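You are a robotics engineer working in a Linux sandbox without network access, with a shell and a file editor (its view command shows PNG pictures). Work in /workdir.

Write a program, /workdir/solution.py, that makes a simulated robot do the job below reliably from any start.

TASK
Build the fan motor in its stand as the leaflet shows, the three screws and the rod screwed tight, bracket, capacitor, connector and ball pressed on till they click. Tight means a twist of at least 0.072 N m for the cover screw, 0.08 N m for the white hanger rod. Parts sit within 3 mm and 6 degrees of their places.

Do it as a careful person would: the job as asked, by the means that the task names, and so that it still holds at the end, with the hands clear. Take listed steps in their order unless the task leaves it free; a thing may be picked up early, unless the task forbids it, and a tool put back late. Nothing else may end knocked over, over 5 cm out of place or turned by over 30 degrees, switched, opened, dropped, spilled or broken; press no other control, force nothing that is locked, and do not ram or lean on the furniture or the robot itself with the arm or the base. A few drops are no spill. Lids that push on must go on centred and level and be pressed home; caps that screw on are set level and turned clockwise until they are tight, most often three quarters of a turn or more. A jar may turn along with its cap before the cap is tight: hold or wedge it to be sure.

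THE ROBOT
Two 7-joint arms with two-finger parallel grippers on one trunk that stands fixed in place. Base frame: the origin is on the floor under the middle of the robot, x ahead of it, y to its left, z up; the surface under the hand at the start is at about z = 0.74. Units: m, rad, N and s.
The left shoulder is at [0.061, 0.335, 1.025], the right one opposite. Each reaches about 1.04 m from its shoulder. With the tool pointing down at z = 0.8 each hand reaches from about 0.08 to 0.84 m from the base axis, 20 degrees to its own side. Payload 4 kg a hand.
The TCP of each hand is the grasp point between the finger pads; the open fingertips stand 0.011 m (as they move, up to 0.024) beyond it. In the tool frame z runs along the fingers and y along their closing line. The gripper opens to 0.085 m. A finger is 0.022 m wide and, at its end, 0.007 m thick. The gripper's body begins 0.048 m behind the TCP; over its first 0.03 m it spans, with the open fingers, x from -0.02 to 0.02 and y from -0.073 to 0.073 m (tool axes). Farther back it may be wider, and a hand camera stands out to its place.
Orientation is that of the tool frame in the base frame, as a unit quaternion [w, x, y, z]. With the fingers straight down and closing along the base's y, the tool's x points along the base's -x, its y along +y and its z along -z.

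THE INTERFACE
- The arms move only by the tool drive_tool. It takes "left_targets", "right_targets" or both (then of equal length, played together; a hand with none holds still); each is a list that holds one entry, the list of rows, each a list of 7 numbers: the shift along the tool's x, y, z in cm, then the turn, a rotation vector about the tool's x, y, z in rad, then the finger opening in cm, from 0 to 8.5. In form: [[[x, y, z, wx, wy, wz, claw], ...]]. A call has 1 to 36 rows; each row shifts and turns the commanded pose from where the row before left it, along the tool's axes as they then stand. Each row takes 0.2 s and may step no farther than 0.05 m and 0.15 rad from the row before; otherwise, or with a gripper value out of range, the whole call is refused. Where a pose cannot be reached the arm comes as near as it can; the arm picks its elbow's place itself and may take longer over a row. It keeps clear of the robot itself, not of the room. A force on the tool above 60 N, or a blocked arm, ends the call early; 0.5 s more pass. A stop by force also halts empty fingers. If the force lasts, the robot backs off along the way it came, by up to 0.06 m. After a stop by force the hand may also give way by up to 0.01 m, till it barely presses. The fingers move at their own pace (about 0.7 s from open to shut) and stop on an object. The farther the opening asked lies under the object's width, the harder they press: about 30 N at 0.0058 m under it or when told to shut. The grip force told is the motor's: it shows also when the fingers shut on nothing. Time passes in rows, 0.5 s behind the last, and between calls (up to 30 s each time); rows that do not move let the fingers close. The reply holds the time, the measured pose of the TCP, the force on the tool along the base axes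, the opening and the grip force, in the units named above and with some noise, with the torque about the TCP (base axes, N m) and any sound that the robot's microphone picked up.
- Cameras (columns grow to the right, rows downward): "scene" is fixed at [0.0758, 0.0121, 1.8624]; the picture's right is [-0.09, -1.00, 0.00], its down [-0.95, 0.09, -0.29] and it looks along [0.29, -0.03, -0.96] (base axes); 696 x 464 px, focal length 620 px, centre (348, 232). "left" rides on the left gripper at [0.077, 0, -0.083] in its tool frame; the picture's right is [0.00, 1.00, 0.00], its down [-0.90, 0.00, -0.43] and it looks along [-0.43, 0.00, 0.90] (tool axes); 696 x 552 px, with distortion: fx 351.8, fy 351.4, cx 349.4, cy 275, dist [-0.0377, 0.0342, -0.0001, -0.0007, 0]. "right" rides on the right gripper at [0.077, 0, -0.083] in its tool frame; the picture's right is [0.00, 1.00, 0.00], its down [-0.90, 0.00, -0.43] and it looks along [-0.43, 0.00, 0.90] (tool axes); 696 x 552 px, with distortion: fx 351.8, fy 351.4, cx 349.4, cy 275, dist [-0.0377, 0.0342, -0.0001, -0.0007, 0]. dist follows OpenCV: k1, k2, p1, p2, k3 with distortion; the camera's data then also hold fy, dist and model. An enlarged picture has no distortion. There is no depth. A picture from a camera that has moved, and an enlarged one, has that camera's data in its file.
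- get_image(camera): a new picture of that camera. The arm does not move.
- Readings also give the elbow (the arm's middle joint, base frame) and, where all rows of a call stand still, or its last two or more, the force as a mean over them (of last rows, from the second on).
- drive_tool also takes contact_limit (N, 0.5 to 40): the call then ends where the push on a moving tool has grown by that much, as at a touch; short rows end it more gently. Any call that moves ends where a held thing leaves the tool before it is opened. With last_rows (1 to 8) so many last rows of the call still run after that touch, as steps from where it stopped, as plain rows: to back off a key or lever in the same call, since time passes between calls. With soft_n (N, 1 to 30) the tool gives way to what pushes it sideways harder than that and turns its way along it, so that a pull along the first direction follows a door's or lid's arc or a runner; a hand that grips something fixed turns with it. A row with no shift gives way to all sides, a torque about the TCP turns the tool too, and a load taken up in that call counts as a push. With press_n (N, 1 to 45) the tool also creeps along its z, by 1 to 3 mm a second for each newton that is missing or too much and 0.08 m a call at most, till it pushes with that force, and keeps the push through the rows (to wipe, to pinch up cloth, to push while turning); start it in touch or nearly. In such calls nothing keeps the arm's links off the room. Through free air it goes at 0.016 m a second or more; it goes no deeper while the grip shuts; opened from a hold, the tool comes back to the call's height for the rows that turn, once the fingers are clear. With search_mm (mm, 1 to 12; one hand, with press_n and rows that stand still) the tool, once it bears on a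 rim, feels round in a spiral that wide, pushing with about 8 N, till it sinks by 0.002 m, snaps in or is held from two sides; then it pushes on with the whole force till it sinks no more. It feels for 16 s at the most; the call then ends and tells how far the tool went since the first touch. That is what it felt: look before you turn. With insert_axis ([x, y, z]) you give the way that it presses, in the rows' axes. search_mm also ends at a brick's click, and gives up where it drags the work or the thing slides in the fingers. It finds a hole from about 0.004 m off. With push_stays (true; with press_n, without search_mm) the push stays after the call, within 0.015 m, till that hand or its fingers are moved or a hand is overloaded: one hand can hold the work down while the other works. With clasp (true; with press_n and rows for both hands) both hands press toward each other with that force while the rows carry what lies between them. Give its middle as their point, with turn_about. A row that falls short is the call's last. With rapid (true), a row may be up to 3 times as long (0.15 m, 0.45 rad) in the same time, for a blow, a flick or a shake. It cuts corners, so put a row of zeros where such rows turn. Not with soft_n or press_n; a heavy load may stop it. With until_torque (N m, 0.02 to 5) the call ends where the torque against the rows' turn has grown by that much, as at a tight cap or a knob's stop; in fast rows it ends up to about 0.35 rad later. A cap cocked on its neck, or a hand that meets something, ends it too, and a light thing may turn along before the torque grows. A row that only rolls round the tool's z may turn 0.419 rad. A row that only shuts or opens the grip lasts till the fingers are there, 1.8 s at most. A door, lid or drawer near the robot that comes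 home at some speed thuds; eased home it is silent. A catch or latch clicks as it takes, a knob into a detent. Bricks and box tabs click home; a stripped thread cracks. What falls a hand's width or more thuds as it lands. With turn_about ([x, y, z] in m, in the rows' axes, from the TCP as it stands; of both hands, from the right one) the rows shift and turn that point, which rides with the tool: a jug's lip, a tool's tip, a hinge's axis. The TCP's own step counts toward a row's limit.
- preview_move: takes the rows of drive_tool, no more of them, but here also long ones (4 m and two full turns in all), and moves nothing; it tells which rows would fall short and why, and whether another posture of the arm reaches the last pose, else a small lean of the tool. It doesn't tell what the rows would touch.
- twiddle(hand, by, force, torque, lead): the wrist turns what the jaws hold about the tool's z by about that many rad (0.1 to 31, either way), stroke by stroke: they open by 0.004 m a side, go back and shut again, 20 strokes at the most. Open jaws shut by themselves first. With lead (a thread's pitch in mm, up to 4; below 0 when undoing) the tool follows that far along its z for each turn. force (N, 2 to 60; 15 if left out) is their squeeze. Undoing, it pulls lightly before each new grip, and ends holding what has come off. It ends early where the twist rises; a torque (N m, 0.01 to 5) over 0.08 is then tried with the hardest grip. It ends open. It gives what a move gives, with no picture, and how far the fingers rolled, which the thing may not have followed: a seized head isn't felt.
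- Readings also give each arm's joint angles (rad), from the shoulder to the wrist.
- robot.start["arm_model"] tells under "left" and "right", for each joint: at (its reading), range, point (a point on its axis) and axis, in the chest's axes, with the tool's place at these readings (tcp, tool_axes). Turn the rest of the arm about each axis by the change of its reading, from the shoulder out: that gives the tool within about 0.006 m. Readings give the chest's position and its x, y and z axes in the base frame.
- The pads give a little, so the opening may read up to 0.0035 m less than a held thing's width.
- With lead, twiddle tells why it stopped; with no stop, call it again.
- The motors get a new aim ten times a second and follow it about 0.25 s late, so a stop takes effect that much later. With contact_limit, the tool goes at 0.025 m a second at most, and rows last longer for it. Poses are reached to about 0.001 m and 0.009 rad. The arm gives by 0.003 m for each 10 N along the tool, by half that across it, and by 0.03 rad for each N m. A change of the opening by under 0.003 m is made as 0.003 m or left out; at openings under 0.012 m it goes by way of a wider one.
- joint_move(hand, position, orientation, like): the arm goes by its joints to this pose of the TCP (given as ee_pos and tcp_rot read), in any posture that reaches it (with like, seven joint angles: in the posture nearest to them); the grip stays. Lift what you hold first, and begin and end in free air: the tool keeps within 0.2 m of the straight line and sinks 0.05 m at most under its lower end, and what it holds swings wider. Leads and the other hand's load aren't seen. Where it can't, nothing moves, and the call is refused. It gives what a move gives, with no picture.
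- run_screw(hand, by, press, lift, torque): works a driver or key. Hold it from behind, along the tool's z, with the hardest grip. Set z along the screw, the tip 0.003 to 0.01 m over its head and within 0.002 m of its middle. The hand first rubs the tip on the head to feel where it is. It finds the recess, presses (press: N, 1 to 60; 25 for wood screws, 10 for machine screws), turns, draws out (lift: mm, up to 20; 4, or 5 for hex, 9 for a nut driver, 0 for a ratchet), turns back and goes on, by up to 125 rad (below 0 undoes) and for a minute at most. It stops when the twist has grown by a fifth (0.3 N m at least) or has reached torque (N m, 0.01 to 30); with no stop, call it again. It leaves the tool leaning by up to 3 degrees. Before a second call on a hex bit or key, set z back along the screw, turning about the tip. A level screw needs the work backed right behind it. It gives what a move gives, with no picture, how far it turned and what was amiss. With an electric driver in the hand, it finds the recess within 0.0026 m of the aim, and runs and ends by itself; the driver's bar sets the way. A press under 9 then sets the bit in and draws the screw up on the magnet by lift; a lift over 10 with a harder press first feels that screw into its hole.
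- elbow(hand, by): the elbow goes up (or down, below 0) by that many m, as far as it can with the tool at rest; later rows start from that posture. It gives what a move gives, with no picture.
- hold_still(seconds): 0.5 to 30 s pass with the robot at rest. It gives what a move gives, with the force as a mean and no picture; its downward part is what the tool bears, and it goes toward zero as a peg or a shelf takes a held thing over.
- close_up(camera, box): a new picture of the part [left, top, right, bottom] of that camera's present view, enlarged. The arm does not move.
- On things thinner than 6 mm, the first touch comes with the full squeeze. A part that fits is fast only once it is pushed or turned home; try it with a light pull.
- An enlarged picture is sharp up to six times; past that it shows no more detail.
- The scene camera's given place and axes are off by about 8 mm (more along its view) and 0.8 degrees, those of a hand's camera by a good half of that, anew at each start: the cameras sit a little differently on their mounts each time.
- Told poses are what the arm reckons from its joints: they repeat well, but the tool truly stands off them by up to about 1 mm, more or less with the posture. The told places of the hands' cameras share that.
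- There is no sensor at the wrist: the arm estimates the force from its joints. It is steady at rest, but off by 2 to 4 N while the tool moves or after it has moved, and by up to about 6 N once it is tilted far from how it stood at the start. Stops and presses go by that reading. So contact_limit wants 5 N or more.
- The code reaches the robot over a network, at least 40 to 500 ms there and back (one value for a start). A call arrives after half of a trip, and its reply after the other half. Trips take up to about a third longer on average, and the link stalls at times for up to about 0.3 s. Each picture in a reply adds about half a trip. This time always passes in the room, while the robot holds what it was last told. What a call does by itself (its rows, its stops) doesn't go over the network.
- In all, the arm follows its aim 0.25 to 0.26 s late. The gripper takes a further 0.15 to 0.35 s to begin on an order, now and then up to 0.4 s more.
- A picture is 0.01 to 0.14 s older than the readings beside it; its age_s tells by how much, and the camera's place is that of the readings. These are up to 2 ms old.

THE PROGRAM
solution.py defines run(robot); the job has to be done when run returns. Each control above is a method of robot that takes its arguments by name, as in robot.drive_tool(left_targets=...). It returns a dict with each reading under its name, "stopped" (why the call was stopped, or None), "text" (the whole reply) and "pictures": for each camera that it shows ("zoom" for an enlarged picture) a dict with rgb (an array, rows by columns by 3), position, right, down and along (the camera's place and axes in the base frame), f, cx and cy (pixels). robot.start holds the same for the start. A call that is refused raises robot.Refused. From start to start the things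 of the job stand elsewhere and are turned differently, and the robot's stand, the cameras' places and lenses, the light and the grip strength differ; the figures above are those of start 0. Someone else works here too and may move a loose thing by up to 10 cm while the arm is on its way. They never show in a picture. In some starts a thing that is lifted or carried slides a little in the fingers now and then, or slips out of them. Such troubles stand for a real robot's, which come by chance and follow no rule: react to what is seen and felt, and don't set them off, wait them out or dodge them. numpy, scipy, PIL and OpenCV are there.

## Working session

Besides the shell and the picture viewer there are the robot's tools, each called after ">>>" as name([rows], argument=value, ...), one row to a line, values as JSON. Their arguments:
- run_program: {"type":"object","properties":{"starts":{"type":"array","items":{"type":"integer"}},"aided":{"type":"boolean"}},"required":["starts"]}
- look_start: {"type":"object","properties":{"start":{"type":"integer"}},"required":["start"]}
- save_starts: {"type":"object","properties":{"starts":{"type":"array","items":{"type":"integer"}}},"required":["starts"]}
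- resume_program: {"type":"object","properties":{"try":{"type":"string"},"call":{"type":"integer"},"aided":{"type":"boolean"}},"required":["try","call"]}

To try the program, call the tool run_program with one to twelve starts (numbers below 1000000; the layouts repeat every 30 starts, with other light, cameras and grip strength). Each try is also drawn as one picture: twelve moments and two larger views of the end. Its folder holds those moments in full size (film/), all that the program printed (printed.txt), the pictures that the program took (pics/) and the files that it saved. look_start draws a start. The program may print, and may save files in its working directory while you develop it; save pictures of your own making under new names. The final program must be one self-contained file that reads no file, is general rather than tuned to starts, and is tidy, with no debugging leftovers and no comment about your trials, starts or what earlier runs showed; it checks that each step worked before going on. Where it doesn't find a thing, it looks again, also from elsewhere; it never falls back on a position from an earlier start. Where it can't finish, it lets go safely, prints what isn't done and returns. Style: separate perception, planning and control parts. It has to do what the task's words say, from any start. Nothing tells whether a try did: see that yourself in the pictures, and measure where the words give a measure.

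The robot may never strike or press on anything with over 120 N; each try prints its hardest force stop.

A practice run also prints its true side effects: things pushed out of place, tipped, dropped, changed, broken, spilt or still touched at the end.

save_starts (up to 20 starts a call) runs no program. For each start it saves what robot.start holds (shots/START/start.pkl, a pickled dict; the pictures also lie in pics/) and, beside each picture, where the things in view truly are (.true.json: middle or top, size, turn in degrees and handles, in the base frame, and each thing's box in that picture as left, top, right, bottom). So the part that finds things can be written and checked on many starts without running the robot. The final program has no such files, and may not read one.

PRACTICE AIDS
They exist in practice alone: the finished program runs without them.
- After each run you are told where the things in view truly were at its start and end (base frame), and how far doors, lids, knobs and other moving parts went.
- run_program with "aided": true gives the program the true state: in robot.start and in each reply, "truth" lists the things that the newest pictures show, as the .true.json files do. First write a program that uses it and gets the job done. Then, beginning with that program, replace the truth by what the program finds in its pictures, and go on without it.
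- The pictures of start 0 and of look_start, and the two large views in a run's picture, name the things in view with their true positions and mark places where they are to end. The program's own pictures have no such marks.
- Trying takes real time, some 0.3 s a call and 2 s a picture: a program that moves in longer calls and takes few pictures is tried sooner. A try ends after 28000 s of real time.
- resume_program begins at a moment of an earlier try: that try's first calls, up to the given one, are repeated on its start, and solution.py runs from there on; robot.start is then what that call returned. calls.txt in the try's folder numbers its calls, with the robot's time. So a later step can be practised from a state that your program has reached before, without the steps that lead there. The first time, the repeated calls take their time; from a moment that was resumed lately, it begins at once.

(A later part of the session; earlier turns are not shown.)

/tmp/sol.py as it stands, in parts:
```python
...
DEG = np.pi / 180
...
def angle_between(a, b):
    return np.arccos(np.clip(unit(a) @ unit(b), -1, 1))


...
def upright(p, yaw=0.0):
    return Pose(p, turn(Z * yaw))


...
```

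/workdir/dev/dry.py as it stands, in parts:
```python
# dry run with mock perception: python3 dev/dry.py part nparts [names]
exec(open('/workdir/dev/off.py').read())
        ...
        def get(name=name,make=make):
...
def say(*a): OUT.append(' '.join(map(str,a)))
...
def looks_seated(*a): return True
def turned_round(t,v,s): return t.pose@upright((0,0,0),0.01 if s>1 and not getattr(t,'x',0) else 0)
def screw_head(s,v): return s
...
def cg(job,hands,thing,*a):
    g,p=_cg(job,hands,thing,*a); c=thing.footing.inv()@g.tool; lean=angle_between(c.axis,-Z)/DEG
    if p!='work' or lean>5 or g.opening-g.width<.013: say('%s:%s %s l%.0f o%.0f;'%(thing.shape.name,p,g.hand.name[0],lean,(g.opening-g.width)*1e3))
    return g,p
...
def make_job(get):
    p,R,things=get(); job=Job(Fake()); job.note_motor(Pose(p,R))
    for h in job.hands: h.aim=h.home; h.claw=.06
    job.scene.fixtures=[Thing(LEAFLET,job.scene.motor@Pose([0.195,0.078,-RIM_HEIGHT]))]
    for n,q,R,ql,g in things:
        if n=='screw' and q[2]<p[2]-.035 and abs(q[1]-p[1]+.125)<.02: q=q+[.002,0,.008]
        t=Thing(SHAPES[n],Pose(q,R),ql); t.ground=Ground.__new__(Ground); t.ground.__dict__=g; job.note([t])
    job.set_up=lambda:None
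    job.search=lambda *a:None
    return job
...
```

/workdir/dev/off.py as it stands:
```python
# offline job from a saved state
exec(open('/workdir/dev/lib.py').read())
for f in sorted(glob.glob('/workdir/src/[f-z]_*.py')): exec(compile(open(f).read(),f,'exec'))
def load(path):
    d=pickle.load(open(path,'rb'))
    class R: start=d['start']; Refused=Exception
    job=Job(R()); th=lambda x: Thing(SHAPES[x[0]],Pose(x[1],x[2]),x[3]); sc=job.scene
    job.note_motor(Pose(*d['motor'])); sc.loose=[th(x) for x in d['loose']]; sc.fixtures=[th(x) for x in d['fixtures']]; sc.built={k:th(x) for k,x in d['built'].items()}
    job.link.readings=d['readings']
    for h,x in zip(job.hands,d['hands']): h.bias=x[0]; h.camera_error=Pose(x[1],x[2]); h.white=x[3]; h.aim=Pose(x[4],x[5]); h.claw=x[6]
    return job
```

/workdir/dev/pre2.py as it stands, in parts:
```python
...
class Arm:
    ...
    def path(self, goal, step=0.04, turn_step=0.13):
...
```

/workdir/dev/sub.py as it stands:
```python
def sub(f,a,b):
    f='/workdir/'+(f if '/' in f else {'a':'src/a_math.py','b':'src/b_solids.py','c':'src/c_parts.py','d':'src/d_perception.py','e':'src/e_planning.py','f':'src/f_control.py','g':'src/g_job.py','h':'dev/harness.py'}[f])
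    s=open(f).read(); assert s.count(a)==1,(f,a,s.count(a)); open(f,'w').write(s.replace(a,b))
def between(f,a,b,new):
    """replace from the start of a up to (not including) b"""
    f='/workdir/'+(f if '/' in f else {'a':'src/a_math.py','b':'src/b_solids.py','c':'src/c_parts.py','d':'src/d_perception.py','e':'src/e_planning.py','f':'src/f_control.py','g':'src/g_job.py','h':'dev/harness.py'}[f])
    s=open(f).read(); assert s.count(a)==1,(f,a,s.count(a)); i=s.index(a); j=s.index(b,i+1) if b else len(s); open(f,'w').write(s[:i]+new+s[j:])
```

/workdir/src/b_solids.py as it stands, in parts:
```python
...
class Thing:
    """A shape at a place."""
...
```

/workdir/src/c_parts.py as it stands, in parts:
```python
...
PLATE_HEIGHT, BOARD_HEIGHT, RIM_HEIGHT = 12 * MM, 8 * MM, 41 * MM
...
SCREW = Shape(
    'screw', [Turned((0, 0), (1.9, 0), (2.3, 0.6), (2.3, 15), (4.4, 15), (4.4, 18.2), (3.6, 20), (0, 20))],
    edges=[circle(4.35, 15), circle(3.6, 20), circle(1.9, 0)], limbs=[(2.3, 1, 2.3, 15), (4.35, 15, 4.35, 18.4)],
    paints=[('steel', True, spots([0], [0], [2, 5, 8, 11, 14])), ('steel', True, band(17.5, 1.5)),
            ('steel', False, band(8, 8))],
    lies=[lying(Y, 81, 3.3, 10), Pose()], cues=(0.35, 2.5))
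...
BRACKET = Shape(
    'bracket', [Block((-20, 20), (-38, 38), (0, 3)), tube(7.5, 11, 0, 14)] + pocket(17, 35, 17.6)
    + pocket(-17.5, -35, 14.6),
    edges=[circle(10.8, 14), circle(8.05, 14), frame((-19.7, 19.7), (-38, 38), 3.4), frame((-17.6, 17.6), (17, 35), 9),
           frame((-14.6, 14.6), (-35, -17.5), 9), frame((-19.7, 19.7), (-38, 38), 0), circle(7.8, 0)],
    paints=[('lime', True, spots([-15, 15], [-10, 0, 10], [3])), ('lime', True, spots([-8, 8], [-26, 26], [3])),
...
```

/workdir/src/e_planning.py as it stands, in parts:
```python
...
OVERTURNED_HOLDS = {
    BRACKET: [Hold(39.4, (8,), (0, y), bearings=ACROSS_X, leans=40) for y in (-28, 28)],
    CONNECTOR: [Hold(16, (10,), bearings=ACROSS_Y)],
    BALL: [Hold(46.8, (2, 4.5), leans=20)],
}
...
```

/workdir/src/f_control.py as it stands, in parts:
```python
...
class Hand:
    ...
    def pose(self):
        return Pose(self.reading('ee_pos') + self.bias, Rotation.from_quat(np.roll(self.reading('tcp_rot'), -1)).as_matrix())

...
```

```bash
cd /workdir && python3 - <<'EOF'
import sys; sys.path.insert(0,'dev')
from sub import *
sub('dev/dry.py',"return t.pose@upright((0,0,0),0.01 if s>1 and not getattr(t,'x',0) else 0)","return upright(t.pose.p,JOB[0].scene.motor.yaw+0.01)\nJOB=[0]")
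sub('dev/dry.py',"    job.set_up=lambda:None\n","""    JOB[0]=job
    if os.environ.get('FLIP'):
        rng=np.random.default_rng(int(p[0]*1e4))
        for k,t in enumerate(job.scene.loose):
            if t.shape in OVERTURNED_HOLDS: job.scene.loose[k]=Thing(t.shape,upright([*t.middle[:2],job.scene.bench+BOARD_HEIGHT],rng.uniform(0,7) if t.shape is not BRACKET else t.pose.yaw)@t.shape.lies[-1])
    job.set_up=lambda:None
""")
sub('dev/dry.py',"    if p!='work' or lean>5 or g.opening-g.width<.013:","    if (p!='work' and not (thing.shape is SCREW and p=='pass')) or g.opening-g.width<.013:")
sub('dev/dry.py',"SIDE=[]\n","""SIDE=[]
_pm=plan_meeting
def plan_meeting(g,t,sc,*a):
    r=_pm(g,t,sc,*a)
    if r and g.load.shape is not SCREW:
        tk=r[0]@g.load.pose@r[1]; say('<%.0f/%.0f z%.0f>'%(angle_between(r[0].axis,-Z)/DEG,angle_between(tk.axis,-Z)/DEG,tk.p[2]*1e3))
    return r
""")
EOF
(python3 dev/dry.py 0 2 > /tmp/o1.txt &  FLIP=1 python3 dev/dry.py 1 2 > /tmp/o2.txt; wait); cat /tmp/o1.txt | cut -c1-600;  cat /tmp/o2.txt | cut -c1-420
```

```text
020_start1 31s rows 5736 screw:shift l l0 o14; screw:shift l l0 o14; capacitor:right r l35 o14;
020_start2 48s rows 6205 spacer:shift l l5 o14; spacer:right l l55 o14; screw:shift r l0 o14; capacitor:shift r l0 o14; capacitor:right r l35 o14;
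021_start10 32s rows 5355 screw:pass r l0 o8;
021_start17 27s rows 5450 screw:shift r l0 o14; bracket:work r l10 o8;
021_start22 18s rows 5513 screw:shift r l0 o14; bracket:work r l0 o8; capacitor:shift r l0 o14; capacitor:right r l45 o14;
021_start6 13s rows 5351 bracket:work r l0 o8; capacitor:shift r l0 o14; capacitor:right r l35 o14;
021_start8 16s rows 5101 connector:work r l30 o8;
026_start0 14s rows 5051 screw:shift r l10 o14;
029_start1 29s rows 5544 
029_start11 16s rows 4953 screw:pass r l0 o8;
029_start4 22s rows 5306 screw:shift l l0 o14; screw:shift l l0 o14; capacitor:shift r l0 o14; capacitor:right r l35 o14;
030_start0 13s rows 5046 screw:shift r l10 o14;
030_start2 41s rows 5698 screw:shift r l0 o14; capacitor:shift r l0 o14;
031_start1 29s rows 5545 
031_start14 14s rows 5446 screw:pass r l0 o8; screw:shift r l0 o14; screw:shift r l0 o14; bracket:work r l0 o5;
031_start19 34s rows 5553 screw:shift r l0 o14; bracket:work l l0 o8; bracket:work l l0 o8;
031_start22 22s rows 5594 screw:pass r l0 o8; screw:shift r l10 o14; capacitor:shift r l0 o14; capacitor:right r l35 o14;
031_start7 24s rows 5530 capacitor:right l l45 o14; capacitor:right l l45 o14;
bearing hidden 0.00/0.09 angle 94/92 | rotor ring hidden 0.17/0.17 angle 91/91 | stator hidden 0.06/0.29 angle 90/63 | spacer hidden 0.09/0.19 angle 95/93 | upper cover hidden 0.10/0.14 angle 74/66 | screw hidden 0.07/0.38 angle 93/91 | collar hidden 0.00/0.25 angle 95/84 | bracket hidden 0.21/0.22 angle 92/92 | capacitor hidden 0.13/0.23 angle 95/94 | connector hidden 0.07/0.45 angle 94/32 | rod hidden 0.11/0.44 angle 88/55 | bell hidden 0.10/0.35 angle 86/55 | ball hidden 0.09/0.75 angle 94/61 | 
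020_start11 11s rows 3587 screw:pass r l0 o8; bracket:pass r l30 o14; <75/75 z867> [beyond right [ 568. -265.  904.]] [beyond right [ 568. -265. 1100.]] Traceback (most recent call last):
  File "/workdir/src/g_job.py", line 58, in park
    self.travel(hand, hand.home)
    ~~~~~~~~~~~^^^^^^^^^^^^^^^^^
  File "/workdir/src/g_job.py", line 50, in travel
    for pose in route(hand.arm, hand.aim, goal, hand.outline, self.obstacles(hand), self.scene.bench + BOARD_HEIGHT)[:-1]:
                ~~~~~^^^^^^^^^^^^^^^^^^^^^^^^^^^^^^^^^^^^^^^^^^^^^^^^^^^^^^^^^^^^^^^^^^^^^^^^^^^^^^^^^^^^^^^^^^^^^^^
  File "/workdir/src/e_planning.py", line 190, in route
    raise Failure(f'there is no free way to {goal.p.round(3)}')
Failure: there is no free way to [ 0.33 -0.5   1.06]

During handling of the above exception, another exception occurred:

Traceback (most recent call last):
  File "/workdir/dev/dry.py", line 103, in <module>
    try: job.build(); job.withdraw()
         ~~~~~~~~~^^
  File "/workdir/src/g_job.py", line 658, in build
    self.persist(step.name, functools.partial(self.work, step), 10)
    ~~~~~~~~~~~~^^^^^^^^^^^^^^^^^^^^^^^^^^^^^^^^^^^^^^^^^^^^^^^^^^^
  File "/workdir/dev/dry.py", line 102, in <lambda>
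    job=make_job(get); t0=time.process_time(); OUT.clear(); job.persist=lambda name,a,most:Job.persist(job,name,a,2)
                                                                                           ~~~~~~~~~~~^^^^^^^^^^^^^^
  File "/workdir/src/g_job.py", line 649, in persist
    return action()
  File "/workdir/src/g_job.py", line 638, in work
    self.place(step)
    ~~~~~~~~~~^^^^^^
  File "/workdir/src/g_job.py", line 599, in place
    hand = self.fetch(step)
  File "/workdir/src/g_job.py", line 232, in fetch
    return self.pass_over(hand, step)
           ~~~~~~~~~~~~~~^^^^^^^^^^^^
  File "/workdir/src/g_job.py", line 359, in pass_over
    self.park(giver)
    ~~~~~~~~~^^^^^^^
  File "/workdir/src/g_job.py", line 61, in park
    hand.swing_to(hand.home)
    ~~~~~~~~~~~~~^^^^^^^^^^^
  File "/workdir/src/f_control.py", line 132, in swing_to
    self.link.act('joint_move', hand=self.name, position=(goal.p - self.bias).tolist(),
    ~~~~~~~~~~~~~^^^^^^^^^^^^^^^^^^^^^^^^^^^^^^^^^^^^^^^^^^^^^^^^^^^^^^^^^^^^^^^^^^^^^^
  File "/workdir/src/f_control.py", line 21, in act
    self.readings = getattr(self.robot, control)(**arguments)
                    ~~~~~~~^^^^^^^^^^^^^^^^^^^^^
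AttributeError: 'Fake' object has no attribute 'joint_move'

020_start24 15s rows 3698 bracket:pass r l10 o14; <75/75 z916> [beyond right [ 477. -112.  955.]] [beyond right [ 477. -112. 1100.]] Traceback (most recent call last):
  File "/workdir/src/g_job.py", line 58, in park
    self.travel(hand, hand.home)
    ~~~~~~~~~~~^^^^^^^^^^^^^^^^^
  File "/workdir/src/g_job.py", line 50, in travel
    for pose in route(hand.arm, hand.aim, goal, hand.outline, self.obstacles(hand), self.scene.bench + BOARD_HEIGHT)[:-1]:
                ~~~~~^^^^^^^^^^^^^^^^^^^^^^^^^^^^^^^^^^^^^^^^^^^^^^^^^^^^^^^^^^^^^^^^^^^^^^^^^^^^^^^^^^^^^^^^^^^^^^^
  File "/workdir/src/e_planning.py", line 190, in route
    raise Failure(f'there is no free way to {goal.p.round(3)}')
Failure: there is no free way to [ 0.33 -0.35  1.06]

During handling of the above exception, another exception occurred:

Traceback (most recent call last):
  File "/workdir/dev/dry.py", line 103, in <module>
    try: job.build(); job.withdraw()
         ~~~~~~~~~^^
  File "/workdir/src/g_job.py", line 658, in build
    self.persist(step.name, functools.partial(self.work, step), 10)
    ~~~~~~~~~~~~^^^^^^^^^^^^^^^^^^^^^^^^^^^^^^^^^^^^^^^^^^^^^^^^^^^
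  File "/workdir/dev/dry.py", line 102, in <lambda>
    job=make_job(get); t0=time.process_time(); OUT.clear(); job.persist=lambda name,a,most:Job.persist(job,name,a,2)
                                                                                           ~~~~~~~~~~~^^^^^^^^^^^^^^
  File "/workdir/src/g_job.py", line 649, in persist
    return action()
  File "/workdir/src/g_job.py", line 638, in work
    self.place(step)
    ~~~~~~~~~~^^^^^^
  File "/workdir/src/g_job.py", line 599, in place
    hand = self.fetch(step)
  File "/workdir/src/g_job.py", line 232, in fetch
    return self.pass_over(hand, step)
           ~~~~~~~~~~~~~~^^^^^^^^^^^^
  File "/workdir/src/g_job.py", line 359, in pass_over
    self.park(giver)
    ~~~~~~~~~^^^^^^^
  File "/workdir/src/g_job.py", line 61, in park
    hand.swing_to(hand.home)
    ~~~~~~~~~~~~~^^^^^^^^^^^
  File "/workdir/src/f_control.py", line 132, in swing_to
    self.link.act('joint_move', hand=self.name, position=(goal.p - self.bias).tolist(),
    ~~~~~~~~~~~~~^^^^^^^^^^^^^^^^^^^^^^^^^^^^^^^^^^^^^^^^^^^^^^^^^^^^^^^^^^^^^^^^^^^^^^
  File "/workdir/src/f_control.py", line 21, in act
    self.readings = getattr(self.robot, control)(**arguments)
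                    ~~~~~~~^^^^^^^^^^^^^^^^^^^^^
AttributeError: 'Fake' object has no attribute 'joint_move'

021_start14 29s rows 5946 screw:shift r l0 o14; screw:shift r l0 o14; bracket:pass r l20 o8; <85/66 z870> capacitor:right r l35 o5; connector:pass r l30 o8; <75/75 z867> ball:pass r l0 o14; <85/65 z868> [beyond right [ 534. -200.  867.]] [beyond right [ 534. -200. 1100.]] Traceback (most recent call last):
  File "/workdir/src/g_job.py", line 58, in park
    self.travel(hand, hand.home)
    ~~~~~~~~~~~^^^^^^^^^^^^^^^^^
  File "/workdir/src/g_job.py", line 50, in travel
    for pose in route(hand.arm, hand.aim, goal, hand.outline, self.obstacles(hand), self.scene.bench + BOARD_HEIGHT)[:-1]:
                ~~~~~^^^^^^^^^^^^^^^^^^^^^^^^^^^^^^^^^^^^^^^^^^^^^^^^^^^^^^^^^^^^^^^^^^^^^^^^^^^^^^^^^^^^^^^^^^^^^^^
  File "/workdir/src/e_planning.py", line 190, in route
    raise Failure(f'there is no free way to {goal.p.round(3)}')
Failure: there is no free way to [ 0.33 -0.45  1.06]

During handling of the above exception, another exception occurred:

Traceback (most recent call last):
  File "/workdir/dev/dry.py", line 103, in <module>
    try: job.build(); job.withdraw()
         ~~~~~~~~~^^
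  File "/workdir/src/g_job.py", line 658, in build
    self.persist(step.name, functools.partial(self.work, step), 10)
    ~~~~~~~~~~~~^^^^^^^^^^^^^^^^^^^^^^^^^^^^^^^^^^^^^^^^^^^^^^^^^^^
  File "/workdir/dev/dry.py", line 102, in <lambda>
    job=make_job(get); t0=time.process_time(); OUT.clear(); job.persist=lambda name,a,most:Job.persist(job,name,a,2)
                                                                                           ~~~~~~~~~~~^^^^^^^^^^^^^^
  File "/workdir/src/g_job.py", line 649, in persist
    return action()
  File "/workdir/src/g_job.py", line 638, in work
    self.place(step)
    ~~~~~~~~~~^^^^^^
  File "/workdir/src/g_job.py", line 599, in place
    hand = self.fetch(step)
  File "/workdir/src/g_job.py", line 232, in fetch
    return self.pass_over(hand, step)
           ~~~~~~~~~~~~~~^^^^^^^^^^^^
  File "/workdir/src/g_job.py", line 359, in pass_over
    self.park(giver)
    ~~~~~~~~~^^^^^^^
  File "/workdir/src/g_job.py", line 61, in park
    hand.swing_to(hand.home)
    ~~~~~~~~~~~~~^^^^^^^^^^^
  File "/workdir/src/f_control.py", line 132, in swing_to
    self.link.act('joint_move', hand=self.name, position=(goal.p - self.bias).tolist(),
    ~~~~~~~~~~~~~^^^^^^^^^^^^^^^^^^^^^^^^^^^^^^^^^^^^^^^^^^^^^^^^^^^^^^^^^^^^^^^^^^^^^^
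  File "/workdir/src/f_control.py", line 21, in act
    self.readings = getattr(self.robot, control)(**arguments)
                    ~~~~~~~^^^^^^^^^^^^^^^^^^^^^
AttributeError: 'Fake' object has no attribute 'joint_move'

021_start19 46s rows 5927 screw:shift r l0 o14; bracket:pass l l30 o14; bracket:pass l l30 o14; <75/75 z867> capacitor:right r l35 o8; connector:pass r l20 o14; <72/72 z867> ball:pass r l0 o14; <75/75 z915> [beyond right [ 468. -153.  927.]] [beyond right [ 468. -153. 1100.]] Traceback (most recent call last):
  File "/workdir/src/g_job.py", line 58, in park
    self.travel(hand, hand.home)
    ~~~~~~~~~~~^^^^^^^^^^^^^^^^^
  File "/workdir/src/g_job.py", line 50, in travel
    for pose in route(hand.arm, hand.aim, goal, hand.outline, self.obstacles(hand), self.scene.bench + BOARD_HEIGHT)[:-1]:
                ~~~~~^^^^^^^^^^^^^^^^^^^^^^^^^^^^^^^^^^^^^^^^^^^^^^^^^^^^^^^^^^^^^^^^^^^^^^^^^^^^^^^^^^^^^^^^^^^^^^^
  File "/workdir/src/e_planning.py", line 190, in route
    raise Failure(f'there is no free way to {goal.p.round(3)}')
Failure: there is no free way to [ 0.33 -0.4   1.06]

During handling of the above exception, another exception occurred:

Traceback (most recent call last):
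  File "/workdir/dev/dry.py", line 103, in <module>
    try: job.build(); job.withdraw()
         ~~~~~~~~~^^
  File "/workdir/src/g_job.py", line 658, in build
    self.persist(step.name, functools.partial(self.work, step), 10)
    ~~~~~~~~~~~~^^^^^^^^^^^^^^^^^^^^^^^^^^^^^^^^^^^^^^^^^^^^^^^^^^^
  File "/workdir/dev/dry.py", line 102, in <lambda>
    job=make_job(get); t0=time.process_time(); OUT.clear(); job.persist=lambda name,a,most:Job.persist(job,name,a,2)
                                                                                           ~~~~~~~~~~~^^^^^^^^^^^^^^
  File "/workdir/src/g_job.py", line 649, in persist
    return action()
  File "/workdir/src/g_job.py", line 638, in work
    self.place(step)
    ~~~~~~~~~~^^^^^^
  File "/workdir/src/g_job.py", line 599, in place
    hand = self.fetch(step)
  File "/workdir/src/g_job.py", line 232, in fetch
    return self.pass_over(hand, step)
           ~~~~~~~~~~~~~~^^^^^^^^^^^^
  File "/workdir/src/g_job.py", line 359, in pass_over
    self.park(giver)
    ~~~~~~~~~^^^^^^^
  File "/workdir/src/g_job.py", line 61, in park
    hand.swing_to(hand.home)
    ~~~~~~~~~~~~~^^^^^^^^^^^
  File "/workdir/src/f_control.py", line 132, in swing_to
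    self.link.act('joint_move', hand=self.name, position=(goal.p - self.bias).tolist(),
    ~~~~~~~~~~~~~^^^^^^^^^^^^^^^^^^^^^^^^^^^^^^^^^^^^^^^^^^^^^^^^^^^^^^^^^^^^^^^^^^^^^^
  File "/workdir/src/f_control.py", line 21, in act
    self.readings = getattr(self.robot, control)(**arguments)
                    ~~~~~~~^^^^^^^^^^^^^^^^^^^^^
AttributeError: 'Fake' object has no attribute 'joint_move'

021_start3 31s rows 5173 bracket:pass r l10 o14; <75/75 z826> connector:pass r l0 o14; <75/75 z865> ball:pass r l0 o14; <75/75 z915> [beyond right [ 468. -253.  927.]] [beyond right [ 468. -253. 1100.]] Traceback (most recent call last):
  File "/workdir/src/g_job.py", line 58, in park
    self.travel(hand, hand.home)
    ~~~~~~~~~~~^^^^^^^^^^^^^^^^^
  File "/workdir/src/g_job.py", line 50, in travel
    for pose in route(hand.arm, hand.aim, goal, hand.outline, self.obstacles(hand), self.scene.bench + BOARD_HEIGHT)[:-1]:
                ~~~~~^^^^^^^^^^^^^^^^^^^^^^^^^^^^^^^^^^^^^^^^^^^^^^^^^^^^^^^^^^^^^^^^^^^^^^^^^^^^^^^^^^^^^^^^^^^^^^^
  File "/workdir/src/e_planning.py", line 190, in route
    raise Failure(f'there is no free way to {goal.p.round(3)}')
Failure: there is no free way to [ 0.33 -0.5   1.06]

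During handling of the above exception, another exception occurred:

Traceback (most recent call last):
  File "/workdir/dev/dry.py", line 103, in <module>
    try: job.build(); job.withdraw()
         ~~~~~~~~~^^
  File "/workdir/src/g_job.py", line 658, in build
    self.persist(step.name, functools.partial(self.work, step), 10)
    ~~~~~~~~~~~~^^^^^^^^^^^^^^^^^^^^^^^^^^^^^^^^^^^^^^^^^^^^^^^^^^^
  File "/workdir/dev/dry.py", line 102, in <lambda>
    job=make_job(get); t0=time.process_time(); OUT.clear(); job.persist=lambda name,a,most:Job.persist(job,name,a,2)
                                                                                           ~~~~~~~~~~~^^^^^^^^^^^^^^
  File "/workdir/src/g_job.py", line 649, in persist
    return action()
  File "/workdir/src/g_job.py", line 638, in work
    self.place(step)
    ~~~~~~~~~~^^^^^^
  File "/workdir/src/g_job.py", line 599, in place
< truncated lines 253-531 >
....12  0.87] connector:pass r l30 o14; <75/75 z917> !! connector: there is no free way to [ 0.59 -0.12  0.92] FAILED giving up at the connector
030_start7 12s rows 3658 bracket:pass r l10 o14; <75/75 z916> [beyond right [ 378. -113.  955.]] [beyond right [ 378. -113. 1100.]] Traceback (most recent call last):
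  File "/workdir/src/g_job.py", line 58, in park
    self.travel(hand, hand.home)
    ~~~~~~~~~~~^^^^^^^^^^^^^^^^^
  File "/workdir/src/g_job.py", line 50, in travel
    for pose in route(hand.arm, hand.aim, goal, hand.outline, self.obstacles(hand), self.scene.bench + BOARD_HEIGHT)[:-1]:
                ~~~~~^^^^^^^^^^^^^^^^^^^^^^^^^^^^^^^^^^^^^^^^^^^^^^^^^^^^^^^^^^^^^^^^^^^^^^^^^^^^^^^^^^^^^^^^^^^^^^^
  File "/workdir/src/e_planning.py", line 190, in route
    raise Failure(f'there is no free way to {goal.p.round(3)}')
Failure: there is no free way to [ 0.33 -0.35  1.06]

During handling of the above exception, another exception occurred:

Traceback (most recent call last):
  File "/workdir/dev/dry.py", line 103, in <module>
    try: job.build(); job.withdraw()
         ~~~~~~~~~^^
  File "/workdir/src/g_job.py", line 658, in build
    self.persist(step.name, functools.partial(self.work, step), 10)
    ~~~~~~~~~~~~^^^^^^^^^^^^^^^^^^^^^^^^^^^^^^^^^^^^^^^^^^^^^^^^^^^
  File "/workdir/dev/dry.py", line 102, in <lambda>
    job=make_job(get); t0=time.process_time(); OUT.clear(); job.persist=lambda name,a,most:Job.persist(job,name,a,2)
                                                                                           ~~~~~~~~~~~^^^^^^^^^^^^^^
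  File "/workdir/src/g_job.py", line 649, in persist
    return action()
  File "/workdir/src/g_job.py", line 638, in work
    self.place(step)
    ~~~~~~~~~~^^^^^^
  File "/workdir/src/g_job.py", line 599, in place
    hand = self.fetch(step)
  File "/workdir/src/g_job.py", line 232, in fetch
    return self.pass_over(hand, step)
           ~~~~~~~~~~~~~~^^^^^^^^^^^^
  File "/workdir/src/g_job.py", line 359, in pass_over
    self.park(giver)
    ~~~~~~~~~^^^^^^^
  File "/workdir/src/g_job.py", line 61, in park
    hand.swing_to(hand.home)
    ~~~~~~~~~~~~~^^^^^^^^^^^
  File "/workdir/src/f_control.py", line 132, in swing_to
    self.link.act('joint_move', hand=self.name, position=(goal.p - self.bias).tolist(),
    ~~~~~~~~~~~~~^^^^^^^^^^^^^^^^^^^^^^^^^^^^^^^^^^^^^^^^^^^^^^^^^^^^^^^^^^^^^^^^^^^^^^
  File "/workdir/src/f_control.py", line 21, in act
    self.readings = getattr(self.robot, control)(**arguments)
                    ~~~~~~~^^^^^^^^^^^^^^^^^^^^^
AttributeError: 'Fake' object has no attribute 'joint_move'

031_start10 17s rows 4597 screw:pass r l0 o5; bracket:pass r l30 o14; <75/75 z827> capacitor:right r l35 o8; connector:pass r l0 o14; <75/75 z916> [beyond right [ 469. -166.  931.]] [beyond right [ 469. -166. 1100.]] Traceback (most recent call last):
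  File "/workdir/src/g_job.py", line 58, in park
    self.travel(hand, hand.home)
    ~~~~~~~~~~~^^^^^^^^^^^^^^^^^
  File "/workdir/src/g_job.py", line 50, in travel
    for pose in route(hand.arm, hand.aim, goal, hand.outline, self.obstacles(hand), self.scene.bench + BOARD_HEIGHT)[:-1]:
                ~~~~~^^^^^^^^^^^^^^^^^^^^^^^^^^^^^^^^^^^^^^^^^^^^^^^^^^^^^^^^^^^^^^^^^^^^^^^^^^^^^^^^^^^^^^^^^^^^^^^
  File "/workdir/src/e_planning.py", line 190, in route
    raise Failure(f'there is no free way to {goal.p.round(3)}')
Failure: there is no free way to [ 0.33 -0.4   1.06]

During handling of the above exception, another exception occurred:

Traceback (most recent call last):
  File "/workdir/dev/dry.py", line 103, in <module>
    try: job.build(); job.withdraw()
         ~~~~~~~~~^^
  File "/workdir/src/g_job.py", line 658, in build
    self.persist(step.name, functools.partial(self.work, step), 10)
    ~~~~~~~~~~~~^^^^^^^^^^^^^^^^^^^^^^^^^^^^^^^^^^^^^^^^^^^^^^^^^^^
  File "/workdir/dev/dry.py", line 102, in <lambda>
    job=make_job(get); t0=time.process_time(); OUT.clear(); job.persist=lambda name,a,most:Job.persist(job,name,a,2)
                                                                                           ~~~~~~~~~~~^^^^^^^^^^^^^^
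  File "/workdir/src/g_job.py", line 649, in persist
    return action()
  File "/workdir/src/g_job.py", line 638, in work
    self.place(step)
    ~~~~~~~~~~^^^^^^
  File "/workdir/src/g_job.py", line 599, in place
    hand = self.fetch(step)
  File "/workdir/src/g_job.py", line 232, in fetch
    return self.pass_over(hand, step)
           ~~~~~~~~~~~~~~^^^^^^^^^^^^
  File "/workdir/src/g_job.py", line 359, in pass_over
    self.park(giver)
    ~~~~~~~~~^^^^^^^
  File "/workdir/src/g_job.py", line 61, in park
    hand.swing_to(hand.home)
    ~~~~~~~~~~~~~^^^^^^^^^^^
  File "/workdir/src/f_control.py", line 132, in swing_to
    self.link.act('joint_move', hand=self.name, position=(goal.p - self.bias).tolist(),
    ~~~~~~~~~~~~~^^^^^^^^^^^^^^^^^^^^^^^^^^^^^^^^^^^^^^^^^^^^^^^^^^^^^^^^^^^^^^^^^^^^^^
  File "/workdir/src/f_control.py", line 21, in act
    self.readings = getattr(self.robot, control)(**arguments)
                    ~~~~~~~^^^^^^^^^^^^^^^^^^^^^
AttributeError: 'Fake' object has no attribute 'joint_move'

031_start17 14s rows 3900 screw:shift r l0 o14; bracket:pass r l0 o14; <75/75 z826> [beyond right [ 533. -158.  864.]] [beyond right [ 533. -158. 1100.]] Traceback (most recent call last):
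  File "/workdir/src/g_job.py", line 58, in park
    self.travel(hand, hand.home)
    ~~~~~~~~~~~^^^^^^^^^^^^^^^^^
  File "/workdir/src/g_job.py", line 50, in travel
    for pose in route(hand.arm, hand.aim, goal, hand.outline, self.obstacles(hand), self.scene.bench + BOARD_HEIGHT)[:-1]:
                ~~~~~^^^^^^^^^^^^^^^^^^^^^^^^^^^^^^^^^^^^^^^^^^^^^^^^^^^^^^^^^^^^^^^^^^^^^^^^^^^^^^^^^^^^^^^^^^^^^^^
  File "/workdir/src/e_planning.py", line 190, in route
    raise Failure(f'there is no free way to {goal.p.round(3)}')
Failure: there is no free way to [ 0.33 -0.4   1.06]

During handling of the above exception, another exception occurred:

Traceback (most recent call last):
  File "/workdir/dev/dry.py", line 103, in <module>
    try: job.build(); job.withdraw()
         ~~~~~~~~~^^
  File "/workdir/src/g_job.py", line 658, in build
    self.persist(step.name, functools.partial(self.work, step), 10)
    ~~~~~~~~~~~~^^^^^^^^^^^^^^^^^^^^^^^^^^^^^^^^^^^^^^^^^^^^^^^^^^^
  File "/workdir/dev/dry.py", line 102, in <lambda>
    job=make_job(get); t0=time.process_time(); OUT.clear(); job.persist=lambda name,a,most:Job.persist(job,name,a,2)
                                                                                           ~~~~~~~~~~~^^^^^^^^^^^^^^
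  File "/workdir/src/g_job.py", line 649, in persist
    return action()
  File "/workdir/src/g_job.py", line 638, in work
    self.place(step)
    ~~~~~~~~~~^^^^^^
  File "/workdir/src/g_job.py", line 599, in place
    hand = self.fetch(step)
  File "/workdir/src/g_job.py", line 232, in fetch
    return self.pass_over(hand, step)
           ~~~~~~~~~~~~~~^^^^^^^^^^^^
  File "/workdir/src/g_job.py", line 359, in pass_over
    self.park(giver)
    ~~~~~~~~~^^^^^^^
  File "/workdir/src/g_job.py", line 61, in park
    hand.swing_to(hand.home)
    ~~~~~~~~~~~~~^^^^^^^^^^^
  File "/workdir/src/f_control.py", line 132, in swing_to
    self.link.act('joint_move', hand=self.name, position=(goal.p - self.bias).tolist(),
    ~~~~~~~~~~~~~^^^^^^^^^^^^^^^^^^^^^^^^^^^^^^^^^^^^^^^^^^^^^^^^^^^^^^^^^^^^^^^^^^^^^^
  File "/workdir/src/f_control.py", line 21, in act
    self.readings = getattr(self.robot, control)(**arguments)
                    ~~~~~~~^^^^^^^^^^^^^^^^^^^^^
AttributeError: 'Fake' object has no attribute 'joint_move'

031_start2 19s rows 3952 screw:shift r l0 o14; bracket:pass r l30 o14; <75/75 z867> [beyond right [ 568. -166.  905.]] [beyond right [ 568. -166. 1100.]] Traceback (most recent call last):
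  File "/workdir/src/g_job.py", line 58, in park
    self.travel(hand, hand.home)
    ~~~~~~~~~~~^^^^^^^^^^^^^^^^^
  File "/workdir/src/g_job.py", line 50, in travel
    for pose in route(hand.arm, hand.aim, goal, hand.outline, self.obstacles(hand), self.scene.bench + BOARD_HEIGHT)[:-1]:
                ~~~~~^^^^^^^^^^^^^^^^^^^^^^^^^^^^^^^^^^^^^^^^^^^^^^^^^^^^^^^^^^^^^^^^^^^^^^^^^^^^^^^^^^^^^^^^^^^^^^^
  File "/workdir/src/e_planning.py", line 190, in route
    raise Failure(f'there is no free way to {goal.p.round(3)}')
Failure: there is no free way to [ 0.33 -0.4   1.06]

During handling of the above exception, another exception occurred:

Traceback (most recent call last):
  File "/workdir/dev/dry.py", line 103, in <module>
    try: job.build(); job.withdraw()
         ~~~~~~~~~^^
  File "/workdir/src/g_job.py", line 658, in build
    self.persist(step.name, functools.partial(self.work, step), 10)
    ~~~~~~~~~~~~^^^^^^^^^^^^^^^^^^^^^^^^^^^^^^^^^^^^^^^^^^^^^^^^^^^
  File "/workdir/dev/dry.py", line 102, in <lambda>
    job=make_job(get); t0=time.process_time(); OUT.clear(); job.persist=lambda name,a,most:Job.persist(job,name,a,2)
                                                                                           ~~~~~~~~~~~^^^^^^^^^^^^^^
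  File "/workdir/src/g_job.py", line 649, in persist
    return action()
  File "/workdir/src/g_job.py", line 638, in work
    self.place(step)
    ~~~~~~~~~~^^^^^^
  File "/workdir/src/g_job.py", line 599, in place
    hand = self.fetch(step)
  File "/workdir/src/g_job.py", line 232, in fetch
    return self.pass_over(hand, step)
           ~~~~~~~~~~~~~~^^^^^^^^^^^^
  File "/workdir/src/g_job.py", line 359, in pass_over
    self.park(giver)
    ~~~~~~~~~^^^^^^^
  File "/workdir/src/g_job.py", line 61, in park
    hand.swing_to(hand.home)
    ~~~~~~~~~~~~~^^^^^^^^^^^
  File "/workdir/src/f_control.py", line 132, in swing_to
    self.link.act('joint_move', hand=self.name, position=(goal.p - self.bias).tolist(),
    ~~~~~~~~~~~~~^^^^^^^^^^^^^^^^^^^^^^^^^^^^^^^^^^^^^^^^^^^^^^^^^^^^^^^^^^^^^^^^^^^^^^
  File "/workdir/src/f_control.py", line 21, in act
    self.readings = getattr(self.robot, control)(**arguments)
                    ~~~~~~~^^^^^^^^^^^^^^^^^^^^^
AttributeError: 'Fake' object has no attribute 'joint_move'

031_start4 37s rows 5864 screw:shift l l0 o14; screw:shift l l0 o14; bracket:pass r l10 o14; <75/75 z826> [beyond right [283. 148. 865.]] capacitor:shift r l0 o14; capacitor:right r l35 o14; connector:pass r l30 o14; <75/75 z867> [beyond right [290. 141. 878.]] ball:pass r l0 o14; <75/75 z866> [beyond right [295. 153. 878.]] [ONE VIEW ball [ 413.    1. 1006.] [ 0.3  0.4 -0.9] ['there is no free way to [ 0.21 -0.    1
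031_start8 17s rows 4338 screw:pass l l0 o8; screw:pass l l0 o8; bracket:pass r l10 o14; <75/75 z826> connector:pass r l0 o14; <75/75 z915> [beyond right [ 458. -216.  931.]] [beyond right [ 458. -216. 1100.]] Traceback (most recent call last):
  File "/workdir/src/g_job.py", line 58, in park
    self.travel(hand, hand.home)
    ~~~~~~~~~~~^^^^^^^^^^^^^^^^^
  File "/workdir/src/g_job.py", line 50, in travel
    for pose in route(hand.arm, hand.aim, goal, hand.outline, self.obstacles(hand), self.scene.bench + BOARD_HEIGHT)[:-1]:
                ~~~~~^^^^^^^^^^^^^^^^^^^^^^^^^^^^^^^^^^^^^^^^^^^^^^^^^^^^^^^^^^^^^^^^^^^^^^^^^^^^^^^^^^^^^^^^^^^^^^^
  File "/workdir/src/e_planning.py", line 190, in route
    raise Failure(f'there is no free way to {goal.p.round(3)}')
Failure: there is no free way to [ 0.33 -0.45  1.06]

During handling of the above exception, another exception occurred:

Traceback (most recent call last):
  File "/workdir/dev/dry.py", line 103, in <module>
    try: job.build(); job.withdraw()
         ~~~~~~~~~^^
  File "/workdir/src/g_job.py", line 658, in build
    self.persist(step.name, functools.partial(self.work, step), 10)
    ~~~~~~~~~~~~^^^^^^^^^^^^^^^^^^^^^^^^^^^^^^^^^^^^^^^^^^^^^^^^^^^
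  File "/workdir/dev/dry.py", line 102, in <lambda>
    job=make_job(get); t0=time.process_time(); OUT.clear(); job.persist=lambda name,a,most:Job.persist(job,name,a,2)
                                                                                           ~~~~~~~~~~~^^^^^^^^^^^^^^
  File "/workdir/src/g_job.py", line 649, in persist
    return action()
  File "/workdir/src/g_job.py", line 638, in work
    self.place(step)
    ~~~~~~~~~~^^^^^^
  File "/workdir/src/g_job.py", line 599, in place
    hand = self.fetch(step)
  File "/workdir/src/g_job.py", line 232, in fetch
    return self.pass_over(hand, step)
           ~~~~~~~~~~~~~~^^^^^^^^^^^^
  File "/workdir/src/g_job.py", line 359, in pass_over
    self.park(giver)
    ~~~~~~~~~^^^^^^^
  File "/workdir/src/g_job.py", line 61, in park
    hand.swing_to(hand.home)
    ~~~~~~~~~~~~~^^^^^^^^^^^
  File "/workdir/src/f_control.py", line 132, in swing_to
    self.link.act('joint_move', hand=self.name, position=(goal.p - self.bias).tolist(),
    ~~~~~~~~~~~~~^^^^^^^^^^^^^^^^^^^^^^^^^^^^^^^^^^^^^^^^^^^^^^^^^^^^^^^^^^^^^^^^^^^^^^
  File "/workdir/src/f_control.py", line 21, in act
    self.readings = getattr(self.robot, control)(**arguments)
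                    ~~~~~~~^^^^^^^^^^^^^^^^^^^^^
AttributeError: 'Fake' object has no attribute 'joint_move'

bearing hidden 0.00/0.09 angle 94/92 | rotor ring hidden 0.11/0.17 angle 101/91 | stator hidden 0.06/0.31 angle 90/63 | spacer hidden 0.10/0.21 angle 94/93 | upper cover hidden 0.10/0.14 angle 75/67 | screw hidden 0.07/0.36 angle 93/91 | collar hidden 0.14/0.25 angle 94/84 | bracket hidden 0.33/0.52 angle 80/15 | capacitor hidden 0.14/0.23 angle 95/94 | connector hidden 0.10/0.93 angle 93/52 | rod hidden 0.09/0.29 an
```

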